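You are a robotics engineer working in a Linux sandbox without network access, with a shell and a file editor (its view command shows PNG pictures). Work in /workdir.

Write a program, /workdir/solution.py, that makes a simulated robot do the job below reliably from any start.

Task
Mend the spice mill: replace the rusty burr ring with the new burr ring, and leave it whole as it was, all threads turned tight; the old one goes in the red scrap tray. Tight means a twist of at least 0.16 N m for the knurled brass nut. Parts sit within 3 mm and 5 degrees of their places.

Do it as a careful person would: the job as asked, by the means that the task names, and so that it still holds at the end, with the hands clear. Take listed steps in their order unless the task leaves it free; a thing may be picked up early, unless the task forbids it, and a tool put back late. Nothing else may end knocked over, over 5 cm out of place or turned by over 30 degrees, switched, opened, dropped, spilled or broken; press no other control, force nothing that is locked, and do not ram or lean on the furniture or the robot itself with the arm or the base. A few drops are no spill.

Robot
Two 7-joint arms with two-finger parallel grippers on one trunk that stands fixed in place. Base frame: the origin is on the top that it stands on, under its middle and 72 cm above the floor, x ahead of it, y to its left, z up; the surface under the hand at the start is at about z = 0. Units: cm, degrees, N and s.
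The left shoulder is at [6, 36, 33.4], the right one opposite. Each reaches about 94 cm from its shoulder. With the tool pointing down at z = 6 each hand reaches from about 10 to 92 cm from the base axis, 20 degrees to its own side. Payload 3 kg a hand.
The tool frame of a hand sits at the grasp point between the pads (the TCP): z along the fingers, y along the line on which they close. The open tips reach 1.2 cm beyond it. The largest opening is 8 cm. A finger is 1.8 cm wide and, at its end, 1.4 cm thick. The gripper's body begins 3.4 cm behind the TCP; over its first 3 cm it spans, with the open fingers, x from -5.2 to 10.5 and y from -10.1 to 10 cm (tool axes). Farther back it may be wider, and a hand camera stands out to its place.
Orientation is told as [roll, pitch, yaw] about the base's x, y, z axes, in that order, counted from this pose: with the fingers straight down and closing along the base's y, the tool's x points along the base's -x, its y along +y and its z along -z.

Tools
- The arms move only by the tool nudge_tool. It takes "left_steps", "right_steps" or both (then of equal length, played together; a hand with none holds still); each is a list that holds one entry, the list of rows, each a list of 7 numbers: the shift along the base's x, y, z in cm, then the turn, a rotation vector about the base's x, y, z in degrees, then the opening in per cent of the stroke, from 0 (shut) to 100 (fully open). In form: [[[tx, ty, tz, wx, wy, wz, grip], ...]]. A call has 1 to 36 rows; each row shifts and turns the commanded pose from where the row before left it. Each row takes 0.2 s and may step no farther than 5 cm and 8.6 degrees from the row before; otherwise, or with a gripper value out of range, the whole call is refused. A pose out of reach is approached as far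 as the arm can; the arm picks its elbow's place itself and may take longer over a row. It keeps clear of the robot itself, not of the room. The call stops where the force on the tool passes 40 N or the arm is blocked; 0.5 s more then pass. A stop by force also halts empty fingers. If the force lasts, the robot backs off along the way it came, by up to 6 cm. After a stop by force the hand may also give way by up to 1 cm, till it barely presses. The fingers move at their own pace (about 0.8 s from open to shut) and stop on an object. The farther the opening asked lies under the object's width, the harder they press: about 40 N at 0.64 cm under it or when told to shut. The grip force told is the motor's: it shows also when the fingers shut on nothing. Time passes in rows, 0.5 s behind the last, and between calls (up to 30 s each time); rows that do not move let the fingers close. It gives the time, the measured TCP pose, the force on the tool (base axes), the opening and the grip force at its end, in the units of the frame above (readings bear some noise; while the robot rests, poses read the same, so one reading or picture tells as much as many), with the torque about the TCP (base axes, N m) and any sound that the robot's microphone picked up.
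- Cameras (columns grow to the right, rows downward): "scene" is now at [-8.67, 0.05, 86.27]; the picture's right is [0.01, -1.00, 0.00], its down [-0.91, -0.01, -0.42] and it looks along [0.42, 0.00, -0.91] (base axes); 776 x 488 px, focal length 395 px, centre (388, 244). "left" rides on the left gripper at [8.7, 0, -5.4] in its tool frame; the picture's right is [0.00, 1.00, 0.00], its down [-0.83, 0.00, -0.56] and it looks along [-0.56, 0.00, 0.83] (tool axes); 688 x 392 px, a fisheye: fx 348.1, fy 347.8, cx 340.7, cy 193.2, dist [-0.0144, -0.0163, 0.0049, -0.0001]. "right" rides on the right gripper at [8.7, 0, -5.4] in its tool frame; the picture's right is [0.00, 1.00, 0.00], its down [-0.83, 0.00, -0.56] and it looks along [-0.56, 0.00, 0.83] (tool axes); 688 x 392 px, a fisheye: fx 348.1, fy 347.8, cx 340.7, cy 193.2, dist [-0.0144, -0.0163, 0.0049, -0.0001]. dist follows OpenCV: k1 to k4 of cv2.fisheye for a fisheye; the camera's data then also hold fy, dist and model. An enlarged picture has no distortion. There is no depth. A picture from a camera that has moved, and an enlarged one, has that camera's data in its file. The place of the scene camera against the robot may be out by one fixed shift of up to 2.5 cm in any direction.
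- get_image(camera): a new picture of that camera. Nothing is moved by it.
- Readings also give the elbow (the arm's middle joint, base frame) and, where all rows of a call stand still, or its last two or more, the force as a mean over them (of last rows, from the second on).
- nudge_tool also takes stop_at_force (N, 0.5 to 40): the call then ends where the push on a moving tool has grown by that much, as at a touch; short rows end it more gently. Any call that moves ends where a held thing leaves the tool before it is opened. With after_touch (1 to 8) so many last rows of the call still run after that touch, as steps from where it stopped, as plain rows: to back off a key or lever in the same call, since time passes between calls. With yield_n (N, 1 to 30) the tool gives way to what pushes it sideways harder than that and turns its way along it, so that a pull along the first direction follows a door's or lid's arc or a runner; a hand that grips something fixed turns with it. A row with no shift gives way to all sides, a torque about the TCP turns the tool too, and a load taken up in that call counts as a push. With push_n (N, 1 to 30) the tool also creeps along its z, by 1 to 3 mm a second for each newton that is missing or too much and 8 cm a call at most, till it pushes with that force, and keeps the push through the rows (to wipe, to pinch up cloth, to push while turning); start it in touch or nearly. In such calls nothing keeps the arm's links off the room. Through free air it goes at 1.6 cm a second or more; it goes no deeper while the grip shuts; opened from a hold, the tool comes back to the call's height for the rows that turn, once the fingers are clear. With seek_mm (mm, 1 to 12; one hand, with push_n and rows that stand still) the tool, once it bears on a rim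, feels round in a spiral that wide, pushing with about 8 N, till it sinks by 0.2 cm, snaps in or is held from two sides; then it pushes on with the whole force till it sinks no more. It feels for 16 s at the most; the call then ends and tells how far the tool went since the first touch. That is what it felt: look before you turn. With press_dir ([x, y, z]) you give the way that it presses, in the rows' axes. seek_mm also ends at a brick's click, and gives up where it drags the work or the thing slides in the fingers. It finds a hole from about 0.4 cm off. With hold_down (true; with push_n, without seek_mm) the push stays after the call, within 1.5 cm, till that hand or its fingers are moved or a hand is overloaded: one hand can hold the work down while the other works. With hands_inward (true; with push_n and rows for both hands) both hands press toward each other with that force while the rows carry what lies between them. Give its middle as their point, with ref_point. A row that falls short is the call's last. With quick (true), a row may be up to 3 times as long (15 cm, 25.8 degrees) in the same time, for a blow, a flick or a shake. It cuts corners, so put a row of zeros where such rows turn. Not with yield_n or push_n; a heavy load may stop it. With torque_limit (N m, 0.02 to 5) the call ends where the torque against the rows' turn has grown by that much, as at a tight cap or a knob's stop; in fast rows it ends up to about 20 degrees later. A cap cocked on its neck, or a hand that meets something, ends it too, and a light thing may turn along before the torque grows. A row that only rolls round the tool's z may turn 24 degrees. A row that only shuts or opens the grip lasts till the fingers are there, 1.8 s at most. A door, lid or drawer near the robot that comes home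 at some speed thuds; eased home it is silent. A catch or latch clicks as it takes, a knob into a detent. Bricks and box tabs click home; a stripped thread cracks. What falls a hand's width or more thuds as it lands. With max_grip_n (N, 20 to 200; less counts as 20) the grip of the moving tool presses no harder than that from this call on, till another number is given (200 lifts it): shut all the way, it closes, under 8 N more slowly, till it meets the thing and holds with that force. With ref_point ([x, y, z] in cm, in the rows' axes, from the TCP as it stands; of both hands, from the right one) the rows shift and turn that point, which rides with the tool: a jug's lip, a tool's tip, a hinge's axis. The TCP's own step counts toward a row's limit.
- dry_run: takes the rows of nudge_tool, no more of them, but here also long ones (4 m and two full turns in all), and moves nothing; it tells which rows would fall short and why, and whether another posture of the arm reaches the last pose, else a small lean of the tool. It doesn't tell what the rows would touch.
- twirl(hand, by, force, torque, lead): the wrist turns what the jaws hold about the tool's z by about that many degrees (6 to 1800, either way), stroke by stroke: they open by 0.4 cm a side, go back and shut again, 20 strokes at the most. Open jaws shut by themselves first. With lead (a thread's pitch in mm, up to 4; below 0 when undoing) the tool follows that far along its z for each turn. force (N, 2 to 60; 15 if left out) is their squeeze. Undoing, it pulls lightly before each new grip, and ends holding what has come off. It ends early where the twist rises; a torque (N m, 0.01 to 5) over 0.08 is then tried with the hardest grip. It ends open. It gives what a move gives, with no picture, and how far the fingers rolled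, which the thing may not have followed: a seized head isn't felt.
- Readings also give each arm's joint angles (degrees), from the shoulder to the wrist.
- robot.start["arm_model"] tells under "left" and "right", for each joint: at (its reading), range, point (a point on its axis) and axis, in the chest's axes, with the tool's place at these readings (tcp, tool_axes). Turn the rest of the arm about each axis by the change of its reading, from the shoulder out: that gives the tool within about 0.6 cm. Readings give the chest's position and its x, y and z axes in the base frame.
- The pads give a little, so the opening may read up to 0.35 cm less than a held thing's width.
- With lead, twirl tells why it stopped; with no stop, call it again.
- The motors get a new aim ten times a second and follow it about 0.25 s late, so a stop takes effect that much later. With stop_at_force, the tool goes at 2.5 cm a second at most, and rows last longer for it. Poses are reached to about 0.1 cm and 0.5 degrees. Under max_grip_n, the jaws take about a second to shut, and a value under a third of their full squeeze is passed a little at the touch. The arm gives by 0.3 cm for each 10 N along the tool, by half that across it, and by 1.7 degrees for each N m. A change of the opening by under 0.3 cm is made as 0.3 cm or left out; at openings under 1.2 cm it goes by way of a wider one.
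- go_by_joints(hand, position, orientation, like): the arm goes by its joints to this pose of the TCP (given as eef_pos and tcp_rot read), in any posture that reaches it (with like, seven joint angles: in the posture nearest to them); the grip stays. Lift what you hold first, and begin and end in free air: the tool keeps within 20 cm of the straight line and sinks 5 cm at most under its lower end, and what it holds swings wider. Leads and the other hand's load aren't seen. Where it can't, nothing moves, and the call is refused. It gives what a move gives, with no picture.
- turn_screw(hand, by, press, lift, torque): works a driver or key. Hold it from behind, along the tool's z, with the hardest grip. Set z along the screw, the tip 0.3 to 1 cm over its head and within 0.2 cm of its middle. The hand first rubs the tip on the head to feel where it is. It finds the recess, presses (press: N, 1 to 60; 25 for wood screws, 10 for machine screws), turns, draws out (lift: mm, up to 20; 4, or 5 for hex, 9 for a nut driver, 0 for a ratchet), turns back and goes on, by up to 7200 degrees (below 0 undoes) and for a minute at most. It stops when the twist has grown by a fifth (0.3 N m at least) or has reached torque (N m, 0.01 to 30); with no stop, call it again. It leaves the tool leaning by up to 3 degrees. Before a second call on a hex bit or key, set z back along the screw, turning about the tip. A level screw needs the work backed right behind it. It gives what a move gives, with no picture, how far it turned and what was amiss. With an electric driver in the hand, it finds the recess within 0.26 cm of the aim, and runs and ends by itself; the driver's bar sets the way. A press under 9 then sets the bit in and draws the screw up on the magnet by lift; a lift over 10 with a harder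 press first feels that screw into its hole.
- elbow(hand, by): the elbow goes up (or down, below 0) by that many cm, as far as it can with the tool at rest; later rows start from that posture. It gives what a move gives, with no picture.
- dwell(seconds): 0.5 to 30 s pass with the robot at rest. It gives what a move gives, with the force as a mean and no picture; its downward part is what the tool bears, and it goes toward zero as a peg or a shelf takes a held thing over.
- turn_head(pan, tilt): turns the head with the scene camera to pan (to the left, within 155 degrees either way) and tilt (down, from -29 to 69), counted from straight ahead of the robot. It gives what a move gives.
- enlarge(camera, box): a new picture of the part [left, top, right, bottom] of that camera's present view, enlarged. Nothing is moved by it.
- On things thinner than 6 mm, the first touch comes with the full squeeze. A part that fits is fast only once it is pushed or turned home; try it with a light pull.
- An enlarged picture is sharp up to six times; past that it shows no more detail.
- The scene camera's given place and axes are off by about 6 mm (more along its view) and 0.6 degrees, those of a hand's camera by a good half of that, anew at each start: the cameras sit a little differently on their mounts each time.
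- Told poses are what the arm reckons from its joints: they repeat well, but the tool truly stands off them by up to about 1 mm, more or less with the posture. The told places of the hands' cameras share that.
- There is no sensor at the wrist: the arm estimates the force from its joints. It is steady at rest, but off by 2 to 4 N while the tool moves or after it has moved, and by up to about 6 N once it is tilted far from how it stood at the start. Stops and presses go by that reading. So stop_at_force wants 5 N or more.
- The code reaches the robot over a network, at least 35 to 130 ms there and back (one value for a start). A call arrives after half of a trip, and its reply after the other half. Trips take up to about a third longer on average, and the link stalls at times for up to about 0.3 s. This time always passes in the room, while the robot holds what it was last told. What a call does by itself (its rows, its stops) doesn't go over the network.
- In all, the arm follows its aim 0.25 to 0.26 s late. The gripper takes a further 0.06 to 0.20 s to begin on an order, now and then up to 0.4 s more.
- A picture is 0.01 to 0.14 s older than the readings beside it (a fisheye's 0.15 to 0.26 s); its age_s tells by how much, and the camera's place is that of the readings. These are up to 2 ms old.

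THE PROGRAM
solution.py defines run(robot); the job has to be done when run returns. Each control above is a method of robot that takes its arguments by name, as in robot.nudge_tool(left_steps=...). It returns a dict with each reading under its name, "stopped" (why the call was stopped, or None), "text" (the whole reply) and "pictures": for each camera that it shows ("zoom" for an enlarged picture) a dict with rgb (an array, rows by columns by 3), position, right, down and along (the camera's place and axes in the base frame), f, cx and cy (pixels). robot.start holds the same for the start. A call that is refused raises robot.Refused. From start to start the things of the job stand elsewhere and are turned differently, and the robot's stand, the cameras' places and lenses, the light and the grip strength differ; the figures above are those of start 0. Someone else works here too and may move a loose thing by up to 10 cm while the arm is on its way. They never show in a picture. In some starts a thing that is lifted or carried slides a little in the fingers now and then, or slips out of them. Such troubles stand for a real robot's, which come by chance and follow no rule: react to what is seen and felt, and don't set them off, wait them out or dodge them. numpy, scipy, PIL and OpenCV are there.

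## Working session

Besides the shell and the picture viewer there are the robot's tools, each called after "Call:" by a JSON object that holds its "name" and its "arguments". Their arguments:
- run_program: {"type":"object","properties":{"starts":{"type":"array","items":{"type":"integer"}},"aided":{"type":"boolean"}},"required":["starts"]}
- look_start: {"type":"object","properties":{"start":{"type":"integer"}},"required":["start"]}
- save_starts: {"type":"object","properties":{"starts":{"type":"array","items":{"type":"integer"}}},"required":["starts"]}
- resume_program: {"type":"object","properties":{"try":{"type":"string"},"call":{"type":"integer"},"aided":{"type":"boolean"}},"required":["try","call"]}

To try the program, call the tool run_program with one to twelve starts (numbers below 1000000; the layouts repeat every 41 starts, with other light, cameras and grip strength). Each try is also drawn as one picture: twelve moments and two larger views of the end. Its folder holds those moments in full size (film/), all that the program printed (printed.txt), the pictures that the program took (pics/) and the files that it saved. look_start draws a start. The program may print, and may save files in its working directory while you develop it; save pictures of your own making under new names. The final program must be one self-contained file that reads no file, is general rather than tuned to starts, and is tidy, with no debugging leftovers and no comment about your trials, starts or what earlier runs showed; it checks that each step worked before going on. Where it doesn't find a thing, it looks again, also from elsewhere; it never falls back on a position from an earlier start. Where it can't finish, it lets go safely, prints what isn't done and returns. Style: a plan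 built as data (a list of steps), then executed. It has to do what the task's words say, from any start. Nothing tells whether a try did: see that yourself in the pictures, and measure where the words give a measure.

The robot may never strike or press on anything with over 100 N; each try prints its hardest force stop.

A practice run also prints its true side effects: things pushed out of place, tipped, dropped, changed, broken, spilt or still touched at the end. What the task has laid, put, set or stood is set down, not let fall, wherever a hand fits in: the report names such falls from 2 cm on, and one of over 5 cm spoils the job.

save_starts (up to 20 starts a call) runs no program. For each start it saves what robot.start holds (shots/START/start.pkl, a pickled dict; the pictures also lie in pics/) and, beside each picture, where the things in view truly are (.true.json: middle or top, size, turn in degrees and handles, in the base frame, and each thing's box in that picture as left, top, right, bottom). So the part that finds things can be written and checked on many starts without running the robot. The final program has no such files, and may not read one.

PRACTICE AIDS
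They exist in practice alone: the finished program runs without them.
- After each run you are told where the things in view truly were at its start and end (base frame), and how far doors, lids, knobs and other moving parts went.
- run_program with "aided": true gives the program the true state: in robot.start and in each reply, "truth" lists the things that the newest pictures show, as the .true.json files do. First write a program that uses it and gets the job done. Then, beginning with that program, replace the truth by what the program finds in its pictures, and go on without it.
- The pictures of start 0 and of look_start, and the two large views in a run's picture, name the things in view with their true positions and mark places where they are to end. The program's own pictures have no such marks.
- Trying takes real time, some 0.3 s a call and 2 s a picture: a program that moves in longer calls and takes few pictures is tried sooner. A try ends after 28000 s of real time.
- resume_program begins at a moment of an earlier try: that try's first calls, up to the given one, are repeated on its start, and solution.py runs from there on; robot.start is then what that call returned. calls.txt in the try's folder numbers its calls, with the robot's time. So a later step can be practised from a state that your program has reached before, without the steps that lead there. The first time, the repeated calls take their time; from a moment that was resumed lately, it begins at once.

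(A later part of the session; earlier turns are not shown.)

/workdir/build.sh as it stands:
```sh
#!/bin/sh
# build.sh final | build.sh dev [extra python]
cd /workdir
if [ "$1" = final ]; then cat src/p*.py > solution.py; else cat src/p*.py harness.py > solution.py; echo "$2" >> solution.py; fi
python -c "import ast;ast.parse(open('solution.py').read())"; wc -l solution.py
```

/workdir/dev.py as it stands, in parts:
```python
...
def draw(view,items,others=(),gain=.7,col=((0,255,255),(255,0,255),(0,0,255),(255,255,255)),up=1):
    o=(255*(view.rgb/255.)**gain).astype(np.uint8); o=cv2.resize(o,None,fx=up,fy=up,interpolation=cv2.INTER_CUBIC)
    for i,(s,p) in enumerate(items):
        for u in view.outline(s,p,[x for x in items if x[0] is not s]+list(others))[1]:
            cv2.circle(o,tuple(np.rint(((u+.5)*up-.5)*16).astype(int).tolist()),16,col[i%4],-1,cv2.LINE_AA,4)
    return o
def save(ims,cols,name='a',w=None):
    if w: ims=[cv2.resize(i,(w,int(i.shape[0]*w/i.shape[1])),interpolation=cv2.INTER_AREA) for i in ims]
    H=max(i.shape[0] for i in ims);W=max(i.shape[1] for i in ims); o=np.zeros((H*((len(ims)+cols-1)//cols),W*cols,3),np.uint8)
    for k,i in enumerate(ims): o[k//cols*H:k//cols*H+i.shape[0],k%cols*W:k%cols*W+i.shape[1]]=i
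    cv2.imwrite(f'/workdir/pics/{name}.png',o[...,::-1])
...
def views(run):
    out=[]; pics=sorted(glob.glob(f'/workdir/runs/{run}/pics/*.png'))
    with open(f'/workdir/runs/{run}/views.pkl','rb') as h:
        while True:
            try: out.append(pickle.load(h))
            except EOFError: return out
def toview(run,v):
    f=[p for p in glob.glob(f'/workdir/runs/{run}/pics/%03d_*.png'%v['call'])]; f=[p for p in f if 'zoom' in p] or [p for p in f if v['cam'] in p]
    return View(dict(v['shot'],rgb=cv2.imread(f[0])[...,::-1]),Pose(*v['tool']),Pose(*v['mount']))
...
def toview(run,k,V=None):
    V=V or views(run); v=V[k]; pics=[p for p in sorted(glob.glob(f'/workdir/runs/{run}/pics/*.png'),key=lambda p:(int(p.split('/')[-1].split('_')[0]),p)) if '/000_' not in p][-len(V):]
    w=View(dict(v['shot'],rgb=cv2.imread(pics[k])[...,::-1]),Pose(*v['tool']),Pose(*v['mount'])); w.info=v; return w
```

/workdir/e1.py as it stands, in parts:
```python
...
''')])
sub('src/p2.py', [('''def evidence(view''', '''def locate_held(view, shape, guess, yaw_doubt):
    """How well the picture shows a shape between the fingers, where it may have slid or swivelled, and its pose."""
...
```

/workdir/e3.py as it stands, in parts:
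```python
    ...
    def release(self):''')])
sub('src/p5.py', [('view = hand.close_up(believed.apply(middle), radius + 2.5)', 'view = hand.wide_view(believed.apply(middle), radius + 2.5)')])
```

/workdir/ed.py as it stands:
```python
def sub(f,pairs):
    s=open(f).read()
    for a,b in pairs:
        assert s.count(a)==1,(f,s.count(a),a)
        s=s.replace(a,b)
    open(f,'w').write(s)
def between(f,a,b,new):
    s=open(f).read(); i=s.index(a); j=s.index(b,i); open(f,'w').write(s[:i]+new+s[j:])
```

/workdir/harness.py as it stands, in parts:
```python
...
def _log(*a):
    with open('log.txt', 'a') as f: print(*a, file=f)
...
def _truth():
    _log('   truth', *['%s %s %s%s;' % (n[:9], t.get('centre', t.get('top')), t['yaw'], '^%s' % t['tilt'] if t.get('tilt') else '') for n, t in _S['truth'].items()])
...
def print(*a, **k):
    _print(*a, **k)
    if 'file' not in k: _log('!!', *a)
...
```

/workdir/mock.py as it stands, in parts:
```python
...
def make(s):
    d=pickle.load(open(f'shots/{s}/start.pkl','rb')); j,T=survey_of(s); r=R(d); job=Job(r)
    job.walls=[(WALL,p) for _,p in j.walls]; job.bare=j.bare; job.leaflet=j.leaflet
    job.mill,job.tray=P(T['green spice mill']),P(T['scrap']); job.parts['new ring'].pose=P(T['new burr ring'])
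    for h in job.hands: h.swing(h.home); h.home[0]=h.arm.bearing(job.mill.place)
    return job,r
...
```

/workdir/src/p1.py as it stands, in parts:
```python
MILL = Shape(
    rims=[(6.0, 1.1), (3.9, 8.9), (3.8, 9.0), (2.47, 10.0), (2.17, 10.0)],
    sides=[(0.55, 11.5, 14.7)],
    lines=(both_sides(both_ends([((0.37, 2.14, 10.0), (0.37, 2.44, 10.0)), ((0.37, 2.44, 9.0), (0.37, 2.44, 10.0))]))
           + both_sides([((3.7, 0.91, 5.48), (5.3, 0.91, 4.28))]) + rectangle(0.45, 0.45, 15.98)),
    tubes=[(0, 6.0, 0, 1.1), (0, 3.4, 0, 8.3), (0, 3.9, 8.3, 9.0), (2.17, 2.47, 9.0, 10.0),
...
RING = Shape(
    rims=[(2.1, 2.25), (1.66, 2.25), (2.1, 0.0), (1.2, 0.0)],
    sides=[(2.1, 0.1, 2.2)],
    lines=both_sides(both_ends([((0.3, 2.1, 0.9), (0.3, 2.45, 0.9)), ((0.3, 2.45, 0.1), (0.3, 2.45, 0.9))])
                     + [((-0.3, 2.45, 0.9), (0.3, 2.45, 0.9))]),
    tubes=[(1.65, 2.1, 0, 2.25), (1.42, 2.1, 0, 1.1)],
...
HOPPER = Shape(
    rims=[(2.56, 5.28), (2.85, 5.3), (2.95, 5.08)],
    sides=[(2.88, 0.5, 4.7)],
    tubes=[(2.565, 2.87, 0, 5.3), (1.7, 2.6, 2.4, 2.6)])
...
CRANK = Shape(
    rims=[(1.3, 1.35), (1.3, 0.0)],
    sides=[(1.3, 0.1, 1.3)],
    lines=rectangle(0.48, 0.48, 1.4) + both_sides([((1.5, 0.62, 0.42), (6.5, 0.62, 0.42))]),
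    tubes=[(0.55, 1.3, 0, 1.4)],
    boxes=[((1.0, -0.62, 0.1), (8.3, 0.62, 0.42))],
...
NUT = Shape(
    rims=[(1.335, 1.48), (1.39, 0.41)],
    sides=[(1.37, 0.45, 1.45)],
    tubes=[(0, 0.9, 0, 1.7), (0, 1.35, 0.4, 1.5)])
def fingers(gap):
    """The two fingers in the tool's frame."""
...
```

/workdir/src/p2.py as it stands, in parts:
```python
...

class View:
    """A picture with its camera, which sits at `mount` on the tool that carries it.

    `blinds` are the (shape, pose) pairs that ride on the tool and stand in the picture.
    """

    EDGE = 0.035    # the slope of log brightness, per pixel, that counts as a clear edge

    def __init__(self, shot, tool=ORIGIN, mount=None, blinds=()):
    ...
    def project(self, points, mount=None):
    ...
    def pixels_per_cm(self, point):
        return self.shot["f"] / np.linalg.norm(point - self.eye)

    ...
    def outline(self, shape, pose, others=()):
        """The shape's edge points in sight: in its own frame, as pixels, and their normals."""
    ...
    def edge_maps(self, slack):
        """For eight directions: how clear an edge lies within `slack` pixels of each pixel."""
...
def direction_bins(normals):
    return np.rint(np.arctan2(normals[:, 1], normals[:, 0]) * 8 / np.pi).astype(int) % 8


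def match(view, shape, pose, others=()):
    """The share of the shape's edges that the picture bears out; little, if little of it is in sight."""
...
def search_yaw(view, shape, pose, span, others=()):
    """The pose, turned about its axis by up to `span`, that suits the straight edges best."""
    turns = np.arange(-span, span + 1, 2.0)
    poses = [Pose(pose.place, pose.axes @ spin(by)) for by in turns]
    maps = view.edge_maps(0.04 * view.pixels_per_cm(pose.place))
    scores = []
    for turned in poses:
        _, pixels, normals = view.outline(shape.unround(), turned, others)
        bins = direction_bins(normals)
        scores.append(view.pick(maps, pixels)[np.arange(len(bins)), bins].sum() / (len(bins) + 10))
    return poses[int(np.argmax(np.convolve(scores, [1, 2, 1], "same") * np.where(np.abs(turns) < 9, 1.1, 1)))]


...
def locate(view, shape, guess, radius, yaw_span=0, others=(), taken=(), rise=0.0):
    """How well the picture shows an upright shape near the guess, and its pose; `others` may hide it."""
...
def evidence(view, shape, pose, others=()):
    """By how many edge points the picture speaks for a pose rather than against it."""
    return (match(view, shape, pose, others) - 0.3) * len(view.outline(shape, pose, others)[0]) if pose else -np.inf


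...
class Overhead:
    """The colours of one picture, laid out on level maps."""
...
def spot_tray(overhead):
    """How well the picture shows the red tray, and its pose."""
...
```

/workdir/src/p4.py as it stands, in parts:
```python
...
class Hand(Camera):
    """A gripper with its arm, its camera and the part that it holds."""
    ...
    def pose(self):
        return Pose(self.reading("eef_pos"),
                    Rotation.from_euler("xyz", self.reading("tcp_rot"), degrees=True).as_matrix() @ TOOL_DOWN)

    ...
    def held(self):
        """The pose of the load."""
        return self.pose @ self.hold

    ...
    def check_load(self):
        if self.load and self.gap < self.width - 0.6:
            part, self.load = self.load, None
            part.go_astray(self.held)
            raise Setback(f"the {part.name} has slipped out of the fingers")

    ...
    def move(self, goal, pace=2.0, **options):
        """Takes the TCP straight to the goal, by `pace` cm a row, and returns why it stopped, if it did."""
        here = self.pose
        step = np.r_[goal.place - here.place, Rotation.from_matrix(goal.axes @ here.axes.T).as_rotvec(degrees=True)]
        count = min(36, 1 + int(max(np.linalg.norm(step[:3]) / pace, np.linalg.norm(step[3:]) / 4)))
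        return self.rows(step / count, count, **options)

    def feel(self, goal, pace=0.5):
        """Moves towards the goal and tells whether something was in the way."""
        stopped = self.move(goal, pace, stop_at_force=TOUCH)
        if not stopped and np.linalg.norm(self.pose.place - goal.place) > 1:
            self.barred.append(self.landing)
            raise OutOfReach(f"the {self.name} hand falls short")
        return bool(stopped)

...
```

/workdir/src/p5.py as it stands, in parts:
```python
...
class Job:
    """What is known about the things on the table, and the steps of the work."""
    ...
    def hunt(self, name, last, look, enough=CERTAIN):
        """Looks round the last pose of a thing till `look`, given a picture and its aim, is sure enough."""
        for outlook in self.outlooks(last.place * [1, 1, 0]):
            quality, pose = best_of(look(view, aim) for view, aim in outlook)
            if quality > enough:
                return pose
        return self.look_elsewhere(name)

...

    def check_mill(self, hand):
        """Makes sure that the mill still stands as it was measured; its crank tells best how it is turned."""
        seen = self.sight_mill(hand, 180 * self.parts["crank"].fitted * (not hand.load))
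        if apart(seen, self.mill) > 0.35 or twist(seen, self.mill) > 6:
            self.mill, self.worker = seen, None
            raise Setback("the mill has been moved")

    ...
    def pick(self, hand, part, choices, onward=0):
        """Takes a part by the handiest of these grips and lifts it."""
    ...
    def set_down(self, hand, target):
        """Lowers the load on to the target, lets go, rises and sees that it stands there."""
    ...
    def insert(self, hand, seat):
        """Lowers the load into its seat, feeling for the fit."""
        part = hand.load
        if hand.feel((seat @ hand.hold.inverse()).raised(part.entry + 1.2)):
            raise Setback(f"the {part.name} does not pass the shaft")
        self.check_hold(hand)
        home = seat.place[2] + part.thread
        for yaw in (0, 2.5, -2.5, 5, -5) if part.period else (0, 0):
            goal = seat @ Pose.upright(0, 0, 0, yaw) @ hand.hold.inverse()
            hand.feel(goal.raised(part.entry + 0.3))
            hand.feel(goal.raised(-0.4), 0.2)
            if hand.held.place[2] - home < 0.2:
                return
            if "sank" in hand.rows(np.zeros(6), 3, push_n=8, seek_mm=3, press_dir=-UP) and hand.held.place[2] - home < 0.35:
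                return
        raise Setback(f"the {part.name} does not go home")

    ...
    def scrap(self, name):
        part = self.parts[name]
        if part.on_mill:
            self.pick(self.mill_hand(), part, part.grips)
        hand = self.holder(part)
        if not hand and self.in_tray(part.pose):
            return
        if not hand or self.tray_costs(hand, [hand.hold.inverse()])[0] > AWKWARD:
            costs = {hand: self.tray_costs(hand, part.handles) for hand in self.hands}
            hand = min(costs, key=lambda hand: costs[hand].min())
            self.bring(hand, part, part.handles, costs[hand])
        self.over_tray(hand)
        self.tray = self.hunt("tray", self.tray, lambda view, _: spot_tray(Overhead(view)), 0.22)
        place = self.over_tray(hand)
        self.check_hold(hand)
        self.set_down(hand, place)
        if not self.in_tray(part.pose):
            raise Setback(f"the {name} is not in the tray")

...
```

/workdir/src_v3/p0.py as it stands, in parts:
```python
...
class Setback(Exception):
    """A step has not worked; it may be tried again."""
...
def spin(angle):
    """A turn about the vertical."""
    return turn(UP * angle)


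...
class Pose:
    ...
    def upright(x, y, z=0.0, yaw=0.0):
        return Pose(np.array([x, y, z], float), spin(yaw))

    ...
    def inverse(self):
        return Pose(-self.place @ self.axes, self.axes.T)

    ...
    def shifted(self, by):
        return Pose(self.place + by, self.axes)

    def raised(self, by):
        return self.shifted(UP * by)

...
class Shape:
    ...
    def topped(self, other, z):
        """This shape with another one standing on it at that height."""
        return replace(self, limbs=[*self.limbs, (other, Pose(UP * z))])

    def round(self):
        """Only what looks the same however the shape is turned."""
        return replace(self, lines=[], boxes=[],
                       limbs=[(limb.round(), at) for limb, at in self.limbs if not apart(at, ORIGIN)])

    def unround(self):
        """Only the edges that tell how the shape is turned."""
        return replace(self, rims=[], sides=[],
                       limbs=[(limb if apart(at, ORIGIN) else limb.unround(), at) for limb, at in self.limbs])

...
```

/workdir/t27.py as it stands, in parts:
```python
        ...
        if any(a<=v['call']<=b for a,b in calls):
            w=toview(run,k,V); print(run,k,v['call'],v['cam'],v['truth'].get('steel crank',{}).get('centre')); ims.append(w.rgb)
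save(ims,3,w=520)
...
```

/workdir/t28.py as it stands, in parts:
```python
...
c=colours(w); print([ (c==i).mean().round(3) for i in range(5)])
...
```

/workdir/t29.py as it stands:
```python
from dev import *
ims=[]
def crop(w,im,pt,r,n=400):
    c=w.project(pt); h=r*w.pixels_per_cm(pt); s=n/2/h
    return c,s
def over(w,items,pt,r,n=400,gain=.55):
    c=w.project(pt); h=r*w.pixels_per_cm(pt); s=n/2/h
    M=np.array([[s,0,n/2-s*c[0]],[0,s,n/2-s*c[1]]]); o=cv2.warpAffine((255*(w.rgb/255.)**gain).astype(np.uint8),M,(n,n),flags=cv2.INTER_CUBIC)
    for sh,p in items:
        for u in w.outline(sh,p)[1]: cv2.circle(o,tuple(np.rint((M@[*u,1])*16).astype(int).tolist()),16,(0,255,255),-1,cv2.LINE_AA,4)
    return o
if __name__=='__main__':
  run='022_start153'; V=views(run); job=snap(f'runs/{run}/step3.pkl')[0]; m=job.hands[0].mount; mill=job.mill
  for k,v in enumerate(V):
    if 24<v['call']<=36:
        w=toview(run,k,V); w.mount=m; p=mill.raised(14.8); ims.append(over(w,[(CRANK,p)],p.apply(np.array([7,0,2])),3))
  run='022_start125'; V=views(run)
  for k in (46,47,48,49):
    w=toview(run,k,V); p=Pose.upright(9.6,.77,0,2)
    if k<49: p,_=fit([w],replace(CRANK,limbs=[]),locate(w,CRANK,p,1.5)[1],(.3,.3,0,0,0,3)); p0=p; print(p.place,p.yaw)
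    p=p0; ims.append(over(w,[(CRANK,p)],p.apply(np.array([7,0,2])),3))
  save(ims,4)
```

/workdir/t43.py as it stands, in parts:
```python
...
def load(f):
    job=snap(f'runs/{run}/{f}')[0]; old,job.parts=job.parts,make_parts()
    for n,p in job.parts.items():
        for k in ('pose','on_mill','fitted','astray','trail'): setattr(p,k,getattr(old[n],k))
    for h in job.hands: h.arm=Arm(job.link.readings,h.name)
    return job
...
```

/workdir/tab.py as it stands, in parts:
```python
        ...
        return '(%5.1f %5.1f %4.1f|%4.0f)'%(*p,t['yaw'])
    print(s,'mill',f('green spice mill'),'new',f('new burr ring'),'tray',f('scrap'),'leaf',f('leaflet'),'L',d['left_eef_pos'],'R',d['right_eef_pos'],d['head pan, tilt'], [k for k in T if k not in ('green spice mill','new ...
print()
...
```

```bash
cd /workdir; cat > t51.py <<'EOF'
from t29 import *
from multiprocessing import Pool
import collections
def curves(view, shape, pose, span):
    turns = np.arange(-span, span + 1, 2.0); maps = view.edge_maps(0.04 * view.pixels_per_cm(pose.place)); S=[];N=[]
    for by in turns:
        _, pixels, normals = view.outline(shape.unround(), Pose(pose.place, pose.axes @ spin(by)))
        bins = direction_bins(normals); S.append(view.pick(maps, pixels)[np.arange(len(bins)), bins].sum()); N.append(len(bins))
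    return turns,np.array(S),np.array(N)
def one(run):
    V=views(run); out=[]
    for k,v in enumerate(V):
        if v['load'] or v['cam']=='scene': continue
        T=v['truth']; w=None
        for n,sh,per in (('new burr ring',RING,180),('rusty burr ring',RING,180),('steel crank',CRANK,360),('green spice mill',MILL,360)):
            if n not in T or T[n].get('tilt',0)>8: continue
            t=T[n]; c=np.array(t['centre']); p=Pose.upright(c[0],c[1],0,t['yaw'])
            if n=='steel crank': p=p.shifted(-p.axes[:,0]*3.72)
            if sh is MILL:
                if 'steel crank' not in T or T['steel crank']['centre'][2]<15 or T['knurled brass nut']['centre'][2]<16: continue
                sh=MILL.topped(HOPPER,9).topped(CRANK,14.8).topped(NUT,16.2)
            elif c[2]>3: continue
            w=w or toview(run,k,V); w.blinds=[(fingers(v['gap']),w.tool)]
            px=w.project(c)
            if (np.abs(px/w.size-.5)>.25).any() or w.pixels_per_cm(c)<12 or np.linalg.norm(c-w.eye)<14: continue
            q,s=locate(w,sh,p,1.5)
            if q<.5: continue
            turns,S,N=curves(w,sh,s,per/2); out.append((run,v['call'],n,per,turns,S,N,np.linalg.norm(c-w.eye)))
    return out
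if __name__=='__main__':
    with Pool(2) as pool: R=sum(pool.map(one,[r[5:] for r in sorted(glob.glob('runs/03[14]_*'))],1),[])
    pickle.dump(R,open('yawcurves.pkl','wb')); print(len(R))
EOF
OMP_NUM_THREADS=1 timeout 560 python t51.py; cat > t52.py <<'EOF'
import pickle,numpy as np,collections
R=pickle.load(open('yawcurves.pkl','rb'))
F={'old':lambda S,N:S/(N+10),'n30':lambda S,N:S/(N+30),'n100':lambda S,N:S/(N+100),'e.2':lambda S,N:S-.2*N,'e.3':lambda S,N:S-.3*N,'e.4':lambda S,N:S-.4*N,'sqrt':lambda S,N:S/np.sqrt(N+10),'max':lambda S,N:S/(N+N.max()/2+1)}
for name,f in F.items():
    bad=collections.defaultdict(list); tot=collections.Counter()
    for run,call,n,per,turns,S,N,d in R:
        e=turns[np.argmax(np.convolve(f(S,N),[1,2,1],'same'))]; key=n[:5]+('F' if d>45 else 'N'); tot[key]+=1
        if abs(e)>7: bad[key].append((run[-3:],call,int(e)))
    print(name,{k:'%d/%d'%(len(bad[k]),tot[k]) for k in tot}, [b for k in bad if k[-1]=='N' for b in bad[k]][:9])
EOF
python t52.py
```

```text
375
old {'greenF': '0/26', 'new bF': '3/24', 'new bN': '0/66', 'greenN': '0/143', 'steelN': '0/60', 'rustyN': '2/53', 'rustyF': '1/3'} [('105', 180, 42), ('111', 244, -16)]
n30 {'greenF': '0/26', 'new bF': '4/24', 'new bN': '0/66', 'greenN': '0/143', 'steelN': '0/60', 'rustyN': '2/53', 'rustyF': '1/3'} [('105', 180, 42), ('111', 244, -16)]
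n100 {'greenF': '0/26', 'new bF': '6/24', 'new bN': '2/66', 'greenN': '0/143', 'steelN': '0/60', 'rustyN': '2/53', 'rustyF': '1/3'} [('105', 146, -18), ('126', 40, 48), ('105', 180, -46), ('111', 244, -16)]
e.2 {'greenF': '0/26', 'new bF': '5/24', 'new bN': '0/66', 'greenN': '0/143', 'steelN': '0/60', 'rustyN': '2/53', 'rustyF': '1/3'} [('105', 180, 42), ('111', 244, -16)]
e.3 {'greenF': '0/26', 'new bF': '3/24', 'new bN': '0/66', 'greenN': '0/143', 'steelN': '0/60', 'rustyN': '2/53', 'rustyF': '1/3'} [('105', 180, 90), ('111', 244, -16)]
e.4 {'greenF': '0/26', 'new bF': '3/24', 'new bN': '0/66', 'greenN': '0/143', 'steelN': '0/60', 'rustyN': '2/53', 'rustyF': '1/3'} [('105', 180, 90), ('111', 244, -16)]
sqrt {'greenF': '0/26', 'new bF': '5/24', 'new bN': '0/66', 'greenN': '0/143', 'steelN': '0/60', 'rustyN': '2/53', 'rustyF': '1/3'} [('105', 180, 42), ('111', 244, -16)]
max {'greenF': '0/26', 'new bF': '4/24', 'new bN': '0/66', 'greenN': '0/143', 'steelN': '0/60', 'rustyN': '2/53', 'rustyF': '1/3'} [('105', 180, 42), ('111', 244, -16)]
```

```bash
cd /workdir; cat > e4.py <<'EOF'
from ed import *
sub('src/p2.py', [('scores.append(view.pick(maps, pixels)[np.arange(len(bins)), bins].sum() / (len(bins) + 10))', 'scores.append((view.pick(maps, pixels)[np.arange(len(bins)), bins] - CHANCE).sum())'),
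('(match(view, shape, pose, others) - 0.3) *', '(match(view, shape, pose, others) - CHANCE) *'),
('''class View:''', '''CHANCE = 0.3    # the share of a shape's edges that a picture may bear out by chance


class View:''')])
EOF
python e4.py; cat > t53.py <<'EOF'
from t29 import *
run='035_start119'; V=views(run); K={v['call']:k for k,v in enumerate(V)}
ims=[]
for c in (293,298,303,322):
    w=toview(run,K[c],V); w.blinds=[(fingers(V[K[c]]['gap']),w.tool)]; q,p=locate(w,CRANK,Pose.upright(*((32,17) if c<310 else (43,6.5)),0,0),3,180); print(q,p.place,p.yaw); ims.append(draw(w,[(CRANK,p)]))
save(ims,4,w=420)
EOF
OMP_NUM_THREADS=1 python t53.py
```

```text
0.6172463117760528 [32.39  17.407 -0.382] 139.79440772290442
0.7199982649443841 [32.182 17.408 -0.103] 139.72737845437604
0.6138090104707105 [32.202 17.528  0.041] 140.0346244580443
0.6110345841097247 [43.061  6.465 -0.392] 145.7334955649664
```

View /workdir/pics/a.png

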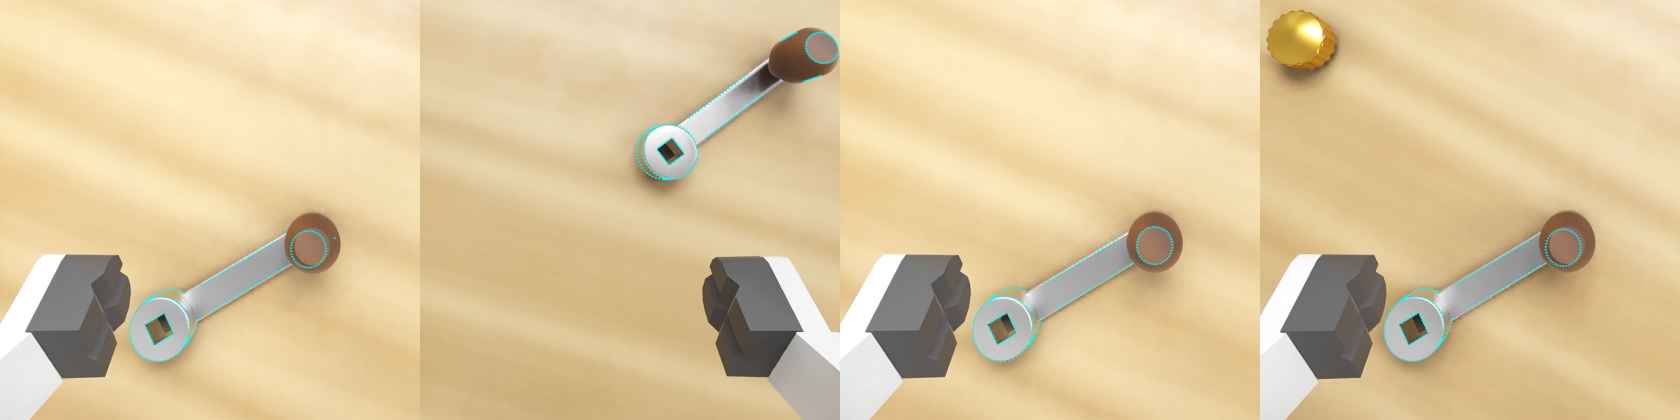

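```bash
cd /workdir; cat > t54.py <<'EOF'
import glob,re,collections
C=collections.Counter()
for f in sorted(glob.glob('runs/03[14]_*/log.txt')):
    L=open(f).read().split('\n'); step=None
    for i,l in enumerate(L):
        if l.startswith('== '): step=l.split()[1]
        if l.startswith('> insert'):
            seq=''
            for m in L[i+1:]:
                if m.startswith(('!!','> check_seat','> tighten')): seq+='!' if m[0]=='!' else ''; break
                if 'nudge' in m and '{' in m: seq+= ('S' if 'sank' in m else 's') if 'seek' in m else 'T' if 'stopped' in m else '.'
            C[step,seq]+=1
for k in sorted(C): print(k,C[k])
EOF
python t54.py; for r in runs/034_*; do awk '/^== /{s=$2} s==6 && /spot_tray/{printf "%s %s %s %s  ", $2,$3,$4,$5} s==7 && /truth/{match($0,/scrap [^;]*/); print substr($0,RSTART,RLENGTH)}' $r/log.txt; done
```

```text
('10', '..T') 14
('10', '..TS') 8
('7', '..T') 23
('7', '..TS') 1
('8', '.!') 1
('8', '..T') 24
('9', '...') 1
('9', '..T') 14
('9', '..TS') 7
('9', '..TS.TS.TS.TS.TS!') 2
('9', '.TTS.TS.TSTTSTTS!') 1
('9', '.TTSTTSTTS') 1
0.77 (49.50 -43.50 0.00|-55.0^0.0)  scrap [50.0, -43.6, 0.4] -55.0
0.63 (29.00 -64.50 0.00|-90.0^0.0)  scrap [29.0, -64.9, 0.4] -93.0
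0.58 (23.50 -15.00 0.00|45.0^0.0)  scrap [23.3, -14.1, 0.4] -129.0
0.62 (52.50 -35.00 0.00|60.0^0.0)  scrap [52.1, -34.6, 0.4] 63.0
0.60 (37.50 -32.00 0.00|85.0^0.0)  scrap [38.1, -31.4, 0.4] -90.0
0.55 (14.50 -13.00 0.00|-0.0^0.0)  scrap [14.8, -12.7, 0.4] 177.0
0.54 (56.50 -43.00 0.00|-50.0^0.0)  scrap [57.1, -42.8, 0.4] -48.0
0.78 (48.50 -49.00 0.00|-50.0^0.0)  scrap [48.5, -48.8, 0.4] -50.0
0.64 (21.00 -12.50 0.00|-85.0^0.0)  scrap [21.0, -12.1, 0.4] 101.0
0.70 (53.50 -31.50 0.00|35.0^0.0)  scrap [52.8, -31.7, 0.4] 37.0
0.65 (45.00 -40.00 0.00|-75.0^0.0)  scrap [44.9, -40.1, 0.4] -79.0
0.56 (34.50 -43.50 0.00|70.0^0.0)  scrap [34.4, -43.0, 0.4] 69.0
```

```bash
cd /workdir; cat > e5.py <<'EOF'
from ed import *
sub('src/p5.py', [('''            hand.feel(goal.raised(-0.4), 0.2)
''', '''            if not hand.feel(goal.raised(-0.9), 0.2):
                raise Setback(f"the {part.name} meets no seat")
'''),
('''        self.tray = self.hunt("tray", self.tray, lambda view, _: spot_tray(Overhead(view)), 0.22)
''', '''        self.sight_tray()
'''),
('''        self.set_down(hand, place)
        if not''', '''        self.set_down(hand, place)
        self.sight_tray()
        if not'''),
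('''    def check_mill(self, hand):''', '''    def sight_tray(self):
        self.tray = self.hunt("tray", self.tray, lambda view, _: spot_tray(Overhead(view)), 0.22)

    def check_mill(self, hand):''')])
EOF
python e5.py; for f in runs/02[46]_*/log.txt runs/03[14]_*/log.txt; do grep -B2 -A9 'slipped out' $f | grep '#[0-9]* t\|!!\|hunt\|^ *-> ' | sed -E 's/ +/ /g; s/\{.*\}//; s/F \[[^]]*\]//' | cut -c1-120 | sed "s/^/${f:5:12} /" | grep -B1 '!!\|hunt\|->' | grep -v '^--' ; done
```

```text
031_start105  #143 t413 nudge l [29.72, -33.88, 12.41] [0.0, -0.2, -170.6]  gap 1.53 stopped in row 7 (left hand): the held thing lef
031_start105 !! put the new ring in the mill: the new ring has slipped out of the fingers
031_start105  #144 t414 nudge l [29.73, -33.88, 12.43] [0.0, -0.2, -170.7]  gap 3.4 
031_start105 > hunt new ring (29.71 -33.88 10.01|61.9^0.2) 
031_start105  #267 t653 nudge l [18.99, -1.91, 9.35] [0.4, 0.1, 175.2]  gap 0.0 stopped in row 6 (left hand): the held thing left the
031_start105 !! put the crank back: the crank has slipped out of the fingers
031_start105  #268 t654 nudge l [18.96, -1.92, 11.36] [0.4, 0.1, 175.2]  gap 0.0 
031_start105 > hunt crank (18.99 -1.92 7.95|151.2^0.4) 
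031_start106  #314 t683 nudge l [27.89, 3.06, 11.52] [-0.1, 0.3, 0.0]  gap 0.0 stopped in row 7 (left hand): the held thing left the 
031_start106 !! screw the nut on tight: the nut has slipped out of the fingers
031_start106 > hunt nut (27.88 3.06 10.12|-150.0^0.3) 
031_start108  #153 t442 go_by r [19.73, -0.45, 26.45] [-0.2, -28.6, -170.6]  gap 0.0 q [ 59 -13 0 142 23 71 -142] d29 heard: thud | s
031_start108 !! put the rusty ring in the scrap tray: the rusty ring has slipped out of the fingers
031_start108 > hunt rusty ring (19.64 -0.47 24.12|19.2^0.6) 
031_start113  #82 t415 go_by l [25.17, 1.01, 11.43] [-0.4, -5.0, 173.4]  gap 1.86 q [ 60 2 1 154 8 27 -133] d1 heard: thud
031_start113 !! take off the crank: the crank has slipped out of the fingers
031_start113  #83 t416 nudge l [25.16, 1.03, 11.39] [-0.3, -4.5, 173.4]  gap 3.8 
031_start113 > hunt crank (25.06 1.03 10.03|150.2^0.3) 
031_start116  #181 t492 nudge l [31.46, -20.42, 9.24] [-0.7, 45.2, -42.0]  gap 0.13 stopped in row 5 (left hand): the held thing left
031_start116 !! put the new ring in the mill: the new ring has slipped out of the fingers
031_start116  #182 t494 nudge l [31.45, -20.43, 12.52] [-0.6, 45.3, -42.0]  gap 0.0 
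031_start116 > hunt new ring (31.44 -20.43 6.74|71.0^0.5) 
034_start119  #213 t520 nudge l [51.82, 6.85, 8.49] [-0.4, 44.6, 49.2]  gap 0.0 stopped in row 5 (left hand): the held thing left the
034_start119 !! put the new ring in the mill: the new ring has slipped out of the fingers
034_start119  #214 t521 nudge l [51.83, 6.91, 12.59] [-0.4, 44.7, 49.2]  gap 0.0 
034_start119 > hunt new ring (51.84 6.86 5.99|-3.0^0.5) 
034_start129  #184 t488 nudge l [43.0, -14.01, 12.63] [-0.1, -0.2, 30.1]  gap 0.31 stopped in row 6 (left hand): the held thing left 
034_start129 !! put the hopper back: the hopper has slipped out of the fingers
034_start129  #185 t490 nudge l [43.02, -13.95, 15.19] [0.0, -0.3, 30.1]  gap 0.0 
034_start129 > hunt hopper (43.02 -14.01 7.33|-59.9^0.2) 
034_start131  #169 t484 nudge l  [46.11, 27.93, 4.27] [-0.3, -27.8, -126.7]  gap 0.93 stopped in row 17 (left hand): the held thing l
034_start131 !! put the new ring in the mill: the new ring has slipped out of the fingers
034_start131  #171 t487 nudge l [46.1, 27.94, 12.41] [-0.3, -27.7, -126.7]  gap 2.81 
034_start131 > hunt new ring (46.10 27.93 1.84|-29.7^0.3) 
```

```bash
cd /workdir; cat > drops.py <<'EOF'
_D = {}
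def _drop(hand, why):
    o = hand.opening
    key = hand.name + '_steps'
    hand.link.call('nudge_tool', **{key: [[[0,0,0,0,0,0, min(100, (hand.gap + 0.8) / 8 * 100)]]]})
    hand.link.call('nudge_tool', **{key: [[[0,0,0,0,0,0,0]]]})
    r = hand.link.call('dwell', seconds=1)
    print('FORCED DROP', why, hand.load.name, 'from', hand.held.place.round(1))
    hand.link.call('get_image', camera='scene'); _truth()
def _setup(job):
    seed = int(abs(job.link.robot.start['left_eef_pos'][0] * 100 + job.link.robot.start['right_eef_pos'][1] * 7700)) + SALT
    g = np.random.default_rng(seed)
    for i in g.choice(len(CASES), NDROP, replace=False): _D[CASES[i]] = g.uniform(3, 9.5)
    _log('drops', _D)
HOOKS = {0: _setup}
_pick0 = Job.pick
def _pick(self, hand, part, *a):
    _D['from_mill'] = part.fitted
    return _pick0(self, hand, part, *a)
Job.pick = _pick
_rise0 = Hand.rise
def _rise(self):
    if self.load and _D.get('from_mill') and ('lift', self.load.name) in _D:
        h = _D.pop(('lift', self.load.name)); self.move(self.pose.raised(min(h, self.hover - self.pose.place[2])), 1.5); _drop(self, 'lift'); self.check_load()
    return _rise0(self)
Hand.rise = _rise
_ins0 = Job.insert
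def _ins(self, hand, seat):
    if ('put', hand.load.name) in _D:
        h = _D.pop(('put', hand.load.name)); hand.move((seat @ hand.hold.inverse()).raised(h), 1.0); _drop(hand, 'put'); hand.check_load()
    return _ins0(self, hand, seat)
Job.insert = _ins
CASES = [('lift', n) for n in ('nut', 'crank', 'hopper', 'rusty ring')] + [('put', n) for n in ('new ring', 'hopper', 'crank', 'nut')]
SALT, NDROP = 0, 3
EOF
./build.sh dev "$(cat drops.py)"
```

```text
1927 solution.py
```

Call:
{"name": "run_program", "arguments": {"starts": [132,133,134,135,136,137,138,139], "aided": true}}

```text
start 132: the program ran to its end; ended at 452 s after 177 calls; force stops 0; side effects: none; picture: runs/036_start132/film.png
truly, at the start (base frame, cm): green spice mill middle [35.4, 32.3, 8.6], turned -59.0 degrees; new burr ring middle [22.1, 19.2, 1.1], turned -22.0 degrees; brass hopper middle [35.4, 32.3, 11.7], turned -59.0 degrees; steel crank middle [37.3, 29.1, 16.7], turned -59.0 degrees; knurled brass nut middle [35.4, 32.3, 17.1], turned -59.0 degrees; rusty burr ring middle [35.4, 32.3, 10.1], turned -59.0 degrees; scrap top [17.8, -7.1, 0.4], turned 72.0 degrees; leaflet middle [57.3, 21.3, 13.3], turned -96.0 degrees
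truly, at the end (base frame, cm): green spice mill middle [35.4, 32.2, 8.6], turned -59.0 degrees; new burr ring middle [22.1, 19.2, 1.1], turned -22.0 degrees; brass hopper middle [40.0, -11.1, 2.7], turned -153.0 degrees; steel crank middle [32.2, 3.9, 1.9], turned -120.0 degrees; knurled brass nut middle [31.4, 41.0, 1.0], turned -73.0 degrees; rusty burr ring middle [17.5, -7.0, 1.5], turned 119.0 degrees; scrap top [17.9, -7.1, 0.4], turned 72.0 degrees
FORCED DROP lift nut from [35.4 32.1 26.1]
unscrew the nut: the nut has slipped out of the fingers
FORCED DROP lift hopper from [35.4 32.3 17.2]
take off the hopper: the hopper has slipped out of the fingers
put the new ring in the mill: the right hand cannot get at the new ring
put the new ring in the mill: the right hand cannot get at the new ring
put the new ring in the mill: the right hand cannot get at the new ring
put the new ring in the mill: the right hand cannot get at the new ring
put the new ring in the mill: the right hand cannot get at the new ring
put the new ring in the mill: the right hand cannot get at the new ring
put the new ring in the mill: the right hand cannot get at the new ring
put the new ring in the mill: the right hand cannot get at the new ring
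NOT DONE at put the new ring in the mill
Not done: put the new ring in the mill; put the hopper back; put the crank back; screw the nut on tight; take the hands away

start 133: the program ran to its end; ended at 1164 s after 452 calls; force stops 0; side effects: none; picture: runs/036_start133/film.png
truly, at the start (base frame, cm): green spice mill middle [28.8, -14.5, 8.6], turned -71.0 degrees; new burr ring middle [29.1, -37.1, 1.1], turned -121.0 degrees; brass hopper middle [28.8, -14.5, 11.7], turned -71.0 degrees; steel crank middle [30.0, -18.0, 16.7], turned -71.0 degrees; knurled brass nut middle [28.8, -14.5, 17.1], turned -71.0 degrees; rusty burr ring middle [28.8, -14.5, 10.1], turned -71.0 degrees; scrap top [27.2, -53.0, 0.4], turned -87.0 degrees; leaflet middle [57.3, -23.2, 13.3], turned -85.0 degrees
truly, at the end (base frame, cm): green spice mill middle [28.8, -14.4, 8.6], turned -71.0 degrees; new burr ring middle [19.0, -2.0, 1.1], turned 1.0 degrees; brass hopper middle [45.9, 28.0, 2.7], turned -30.0 degrees; steel crank middle [46.5, 12.9, 1.9], turned 0.0 degrees; knurled brass nut middle [30.9, 4.0, 1.0], turned 7.0 degrees; rusty burr ring middle [27.0, -52.6, 1.5], turned -115.0 degrees; scrap top [27.2, -53.0, 0.4], turned -87.0 degrees
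FORCED DROP put new ring from [ 28.7 -14.5  13. ]
put the new ring in the mill: the new ring has slipped out of the fingers
put the new ring in the mill: the new ring does not go home
put the new ring in the mill: the new ring does not go home
put the new ring in the mill: the new ring does not go home
put the new ring in the mill: the new ring does not go home
put the new ring in the mill: the new ring does not go home
put the new ring in the mill: the new ring does not go home
put the new ring in the mill: the new ring does not go home
NOT DONE at put the new ring in the mill
Not done: put the new ring in the mill; put the hopper back; put the crank back; screw the nut on tight; take the hands away

start 134: the program ran to its end; ended at 679 s after 212 calls; force stops 0; side effects: none; picture: runs/036_start134/film.png
truly, at the start (base frame, cm): green spice mill middle [20.0, 5.2, 8.6], turned -68.0 degrees; new burr ring middle [20.8, 17.7, 1.1], turned -165.0 degrees; brass hopper middle [20.0, 5.2, 11.7], turned -68.0 degrees; steel crank middle [21.4, 1.8, 16.7], turned -68.0 degrees; knurled brass nut middle [20.0, 5.2, 17.1], turned -68.0 degrees; rusty burr ring middle [20.0, 5.2, 10.1], turned -68.0 degrees; scrap top [12.4, -16.5, 0.4], turned 138.0 degrees; leaflet middle [51.6, 23.7, 13.3], turned -76.0 degrees
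truly, at the end (base frame, cm): green spice mill middle [19.7, 4.8, 8.6], turned -48.0 degrees; new burr ring middle [20.8, 17.7, 1.1], turned -165.0 degrees; brass hopper middle [34.0, -2.0, 2.7], turned -96.0 degrees; steel crank middle [35.9, -10.2, 1.2], turned 28.0 degrees; knurled brass nut middle [40.0, -14.1, 1.0], turned -157.0 degrees; rusty burr ring middle [13.0, -16.5, 1.5], turned -9.0 degrees; scrap top [12.4, -16.5, 0.4], turned 138.0 degrees
FORCED DROP lift nut from [20.   5.2 26.3]
unscrew the nut: the nut has slipped out of the fingers
take off the crank: the mill has been moved
FORCED DROP lift crank from [19.7  4.8 23.9]
take off the crank: the crank has slipped out of the fingers
put the new ring in the mill: the right hand cannot get at the new ring
put the new ring in the mill: the right hand cannot get at the new ring
put the new ring in the mill: the right hand cannot get at the new ring
put the new ring in the mill: the right hand cannot get at the new ring
put the new ring in the mill: the right hand cannot get at the new ring
put the new ring in the mill: the right hand cannot get at the new ring
put the new ring in the mill: the right hand cannot get at the new ring
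put the new ring in the mill: the right hand cannot get at the new ring
NOT DONE at put the new ring in the mill
Not done: put the new ring in the mill; put the hopper back; put the crank back; screw the nut on tight; take the hands away

start 135: the program ran to its end; ended at 415 s after 114 calls; force stops 0; side effects: sm crank is still touched; picture: runs/036_start135/film.png
truly, at the start (base frame, cm): green spice mill middle [35.0, -12.6, 8.6], turned -49.0 degrees; new burr ring middle [51.7, -27.2, 1.1], turned -22.0 degrees; brass hopper middle [35.0, -12.6, 11.7], turned -49.0 degrees; steel crank middle [37.5, -15.4, 16.7], turned -49.0 degrees; knurled brass nut middle [35.0, -12.6, 17.1], turned -49.0 degrees; rusty burr ring middle [35.0, -12.6, 10.1], turned -49.0 degrees; scrap top [45.6, -47.9, 0.4], turned -10.0 degrees; leaflet middle [51.8, 5.3, 13.3], turned -30.0 degrees; red scrap tray middle [45.6, -47.9, 1.3], turned -10.0 degrees
truly, at the end (base frame, cm): green spice mill middle [35.1, -12.6, 8.6], turned -49.0 degrees; new burr ring middle [51.7, -27.2, 1.1], turned -22.0 degrees; brass hopper middle [35.1, -12.6, 11.7], turned -49.0 degrees; steel crank middle [18.7, 11.6, 71.0], turned -86.0 degrees; knurled brass nut middle [19.1, -11.0, 1.0], turned -180.0 degrees; rusty burr ring middle [35.0, -12.6, 10.1], turned -49.0 degrees; scrap top [45.6, -47.9, 0.4], turned -10.0 degrees
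FORCED DROP lift crank from [ 35.1 -12.6  21.4]
take off the crank: the crank has slipped out of the fingers
take off the crank: there is no place for the crank
take off the crank: there is no place for the crank
take off the crank: there is no place for the crank
take off the crank: there is no place for the crank
take off the crank: there is no place for the crank
take off the crank: there is no place for the crank
take off the crank: there is no place for the crank
NOT DONE at take off the crank
set down what is held: there is no place for the crank
set down what is held: there is no place for the crank
set down what is held: there is no place for the crank
set down what is held: there is no place for the crank
set down what is held: there is no place for the crank
set down what is held: there is no place for the crank
set down what is held: there is no place for the crank
set down what is held: there is no place for the crank
Not done: take off the crank; take off the hopper; put the rusty ring in the scrap tray; put the new ring in the mill; put the hopper back; put the crank back; screw the nut on tight; take the hands away

start 136: the program ran to its end; ended at 968 s after 375 calls; force stops 0; side effects: none; picture: runs/036_start136/film.png
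truly, at the start (base frame, cm): green spice mill middle [22.0, -14.7, 8.6], turned -92.0 degrees; new burr ring middle [27.8, -28.4, 1.1], turned 142.0 degrees; brass hopper middle [22.0, -14.7, 11.7], turned -92.0 degrees; steel crank middle [21.9, -18.5, 16.7], turned -92.0 degrees; knurled brass nut middle [22.0, -14.7, 17.1], turned -92.0 degrees; rusty burr ring middle [22.0, -14.7, 10.1], turned -92.0 degrees; scrap top [43.8, -18.0, 0.4], turned 137.0 degrees; leaflet middle [55.6, 3.5, 13.3], turned -47.0 degrees; red scrap tray middle [43.8, -18.0, 1.3], turned 137.0 degrees
truly, at the end (base frame, cm): green spice mill middle [21.9, -14.6, 8.6], turned -33.0 degrees; new burr ring middle [22.0, -14.6, 10.1], turned 147.0 degrees; brass hopper middle [21.9, -14.6, 11.7], turned -34.0 degrees; steel crank middle [25.0, -16.7, 16.7], turned -34.0 degrees; knurled brass nut middle [21.9, -14.6, 17.1], turned -122.0 degrees; rusty burr ring middle [44.1, -17.6, 1.5], turned -154.0 degrees; scrap top [43.9, -18.1, 0.4], turned 137.0 degrees
FORCED DROP lift rusty ring from [ 21.9 -14.7  14.4]
put the rusty ring in the scrap tray: the rusty ring has slipped out of the fingers
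FORCED DROP put hopper from [ 22.  -14.7  13.5]
put the hopper back: the hopper has slipped out of the fingers
FORCED DROP put nut from [ 22.  -14.7  20.5]
screw the nut on tight: the nut has slipped out of the fingers
done 968.1

start 137: the program ran to its end; ended at 937 s after 377 calls; force stops 0; side effects: none; picture: runs/036_start137/film.png
truly, at the start (base frame, cm): green spice mill middle [32.4, 11.7, 8.6], turned -91.0 degrees; new burr ring middle [6.2, 19.1, 1.1], turned -4.0 degrees; brass hopper middle [32.4, 11.7, 11.7], turned -91.0 degrees; steel crank middle [32.3, 8.0, 16.7], turned -91.0 degrees; knurled brass nut middle [32.4, 11.7, 17.1], turned -91.0 degrees; rusty burr ring middle [32.4, 11.7, 10.1], turned -91.0 degrees; scrap top [12.3, -12.6, 0.4], turned -67.0 degrees; leaflet middle [53.0, 1.7, 13.3], turned -132.0 degrees
truly, at the end (base frame, cm): green spice mill middle [32.4, 11.7, 8.6], turned -91.0 degrees; new burr ring middle [32.4, 11.7, 10.1], turned -91.0 degrees; brass hopper middle [32.4, 11.8, 11.7], turned -95.0 degrees; steel crank middle [32.3, 8.0, 16.7], turned -92.0 degrees; knurled brass nut middle [32.4, 11.7, 17.1], turned 71.0 degrees; rusty burr ring middle [12.0, -12.5, 1.5], turned -155.0 degrees; scrap top [12.3, -12.6, 0.4], turned -67.0 degrees
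FORCED DROP lift hopper from [32.4 11.7 12.1]
take off the hopper: the hopper has slipped out of the fingers
FORCED DROP lift rusty ring from [32.4 11.8 15.2]
put the rusty ring in the scrap tray: the rusty ring has slipped out of the fingers
FORCED DROP put hopper from [32.4 11.7 14.3]
put the hopper back: the hopper has slipped out of the fingers
done 936.6

start 138: the program ran to its end; ended at 584 s after 213 calls; force stops 0; side effects: none; picture: runs/036_start138/film.png
truly, at the start (base frame, cm): green spice mill middle [28.2, -2.7, 8.6], turned -61.0 degrees; new burr ring middle [17.8, -27.2, 1.1], turned 179.0 degrees; brass hopper middle [28.2, -2.7, 11.7], turned -61.0 degrees; steel crank middle [30.0, -6.0, 16.7], turned -61.0 degrees; knurled brass nut middle [28.2, -2.7, 17.1], turned -61.0 degrees; rusty burr ring middle [28.2, -2.7, 10.1], turned -61.0 degrees; scrap top [39.1, -27.7, 0.4], turned 120.0 degrees; leaflet middle [51.9, 2.0, 13.3], turned -41.0 degrees
truly, at the end (base frame, cm): green spice mill middle [28.2, -2.7, 8.6], turned -61.0 degrees; new burr ring middle [17.8, -27.2, 1.1], turned 179.0 degrees; brass hopper middle [31.0, -17.0, 2.7], turned -90.0 degrees; steel crank middle [40.7, -28.3, 2.3], turned 95.0 degrees; knurled brass nut middle [17.5, 34.9, 1.3], turned -76.0 degrees; rusty burr ring middle [13.0, -11.0, 1.1], turned 0.0 degrees; scrap top [39.6, -28.9, 0.4], turned 118.0 degrees
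FORCED DROP lift nut from [28.1 -2.7 26.2]
unscrew the nut: the nut has slipped out of the fingers
FORCED DROP lift crank from [28.1 -2.7 20.3]
take off the crank: the crank has slipped out of the fingers
put the rusty ring in the scrap tray: the rusty ring does not come to rest where it should
put the rusty ring in the scrap tray: something is in the way of the rusty ring
put the rusty ring in the scrap tray: something is in the way of the rusty ring
put the rusty ring in the scrap tray: something is in the way of the rusty ring
put the rusty ring in the scrap tray: something is in the way of the rusty ring
put the rusty ring in the scrap tray: something is in the way of the rusty ring
put the rusty ring in the scrap tray: something is in the way of the rusty ring
put the rusty ring in the scrap tray: something is in the way of the rusty ring
NOT DONE at put the rusty ring in the scrap tray
Not done: put the rusty ring in the scrap tray; put the new ring in the mill; put the hopper back; put the crank back; screw the nut on tight; take the hands away

start 139: the program ran to its end; ended at 1584 s after 579 calls; force stops 0; side effects: none; picture: runs/036_start139/film.png
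truly, at the start (base frame, cm): green spice mill middle [31.5, -20.8, 8.6], turned 2.0 degrees; new burr ring middle [30.7, -37.4, 1.1], turned 49.0 degrees; brass hopper middle [31.5, -20.8, 11.7], turned 2.0 degrees; steel crank middle [35.2, -20.6, 16.7], turned 2.0 degrees; knurled brass nut middle [31.5, -20.8, 17.1], turned 2.0 degrees; rusty burr ring middle [31.5, -20.8, 10.1], turned 2.0 degrees; scrap top [45.0, -47.3, 0.4], turned -57.0 degrees; leaflet middle [48.7, -6.9, 13.3], turned -41.0 degrees; red scrap tray middle [45.0, -47.3, 1.3], turned -57.0 degrees
truly, at the end (base frame, cm): green spice mill middle [31.6, -20.7, 8.6], turned 18.0 degrees; new burr ring middle [31.6, -20.7, 10.1], turned 17.0 degrees; brass hopper middle [31.5, -20.7, 11.7], turned 9.0 degrees; steel crank middle [36.7, 18.5, 1.2], turned -93.0 degrees; knurled brass nut middle [16.0, -10.9, 1.0], turned 130.0 degrees; rusty burr ring middle [44.9, -47.6, 1.5], turned -166.0 degrees; leaflet middle [48.2, -7.4, 13.3], turned -39.0 degrees
FORCED DROP lift nut from [ 31.4 -20.9  22.4]
unscrew the nut: the nut has slipped out of the fingers
take off the crank: the mill has been moved
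FORCED DROP lift crank from [ 31.6 -20.8  18.2]
take off the crank: the crank has slipped out of the fingers
take off the hopper: the hopper has slipped out of the fingers
put the rusty ring in the scrap tray: the arm has no clear way
put the rusty ring in the scrap tray: the rusty ring is not between the fingers
put the rusty ring in the scrap tray: the rusty ring has slipped out of the fingers
put the rusty ring in the scrap tray: the rusty ring has slid in the fingers
put the rusty ring in the scrap tray: the rusty ring has slipped out of the fingers
FORCED DROP put new ring from [ 31.5 -20.7  15.5]
put the new ring in the mill: the new ring has slipped out of the fingers
put the new ring in the mill: the new ring does not go home
put the new ring in the mill: the new ring has slid in the fingers
Trying another posture: the arm has no clear way
put the crank back: the crank has slid in the fingers
put the crank back: the crank has slid in the fingers
put the crank back: the crank is not where it was
put the crank back: the arm has no clear way
put the crank back: the arm has no clear way
put the crank back: the arm has no clear way
put the crank back: the arm has no clear way
put the crank back: the arm has no clear way
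NOT DONE at put the crank back
take the hands away: the arm has no clear way
take the hands away: the arm has no clear way
take the hands away: the arm has no clear way
take the hands away: the arm has no clear way
take the hands away: the arm has no clear way
take the hands away: the arm has no clear way
take the hands away: the arm has no clear way
take the hands away: the arm has no clear way
Not done: put the crank back; screw the nut on tight; take the hands away
```

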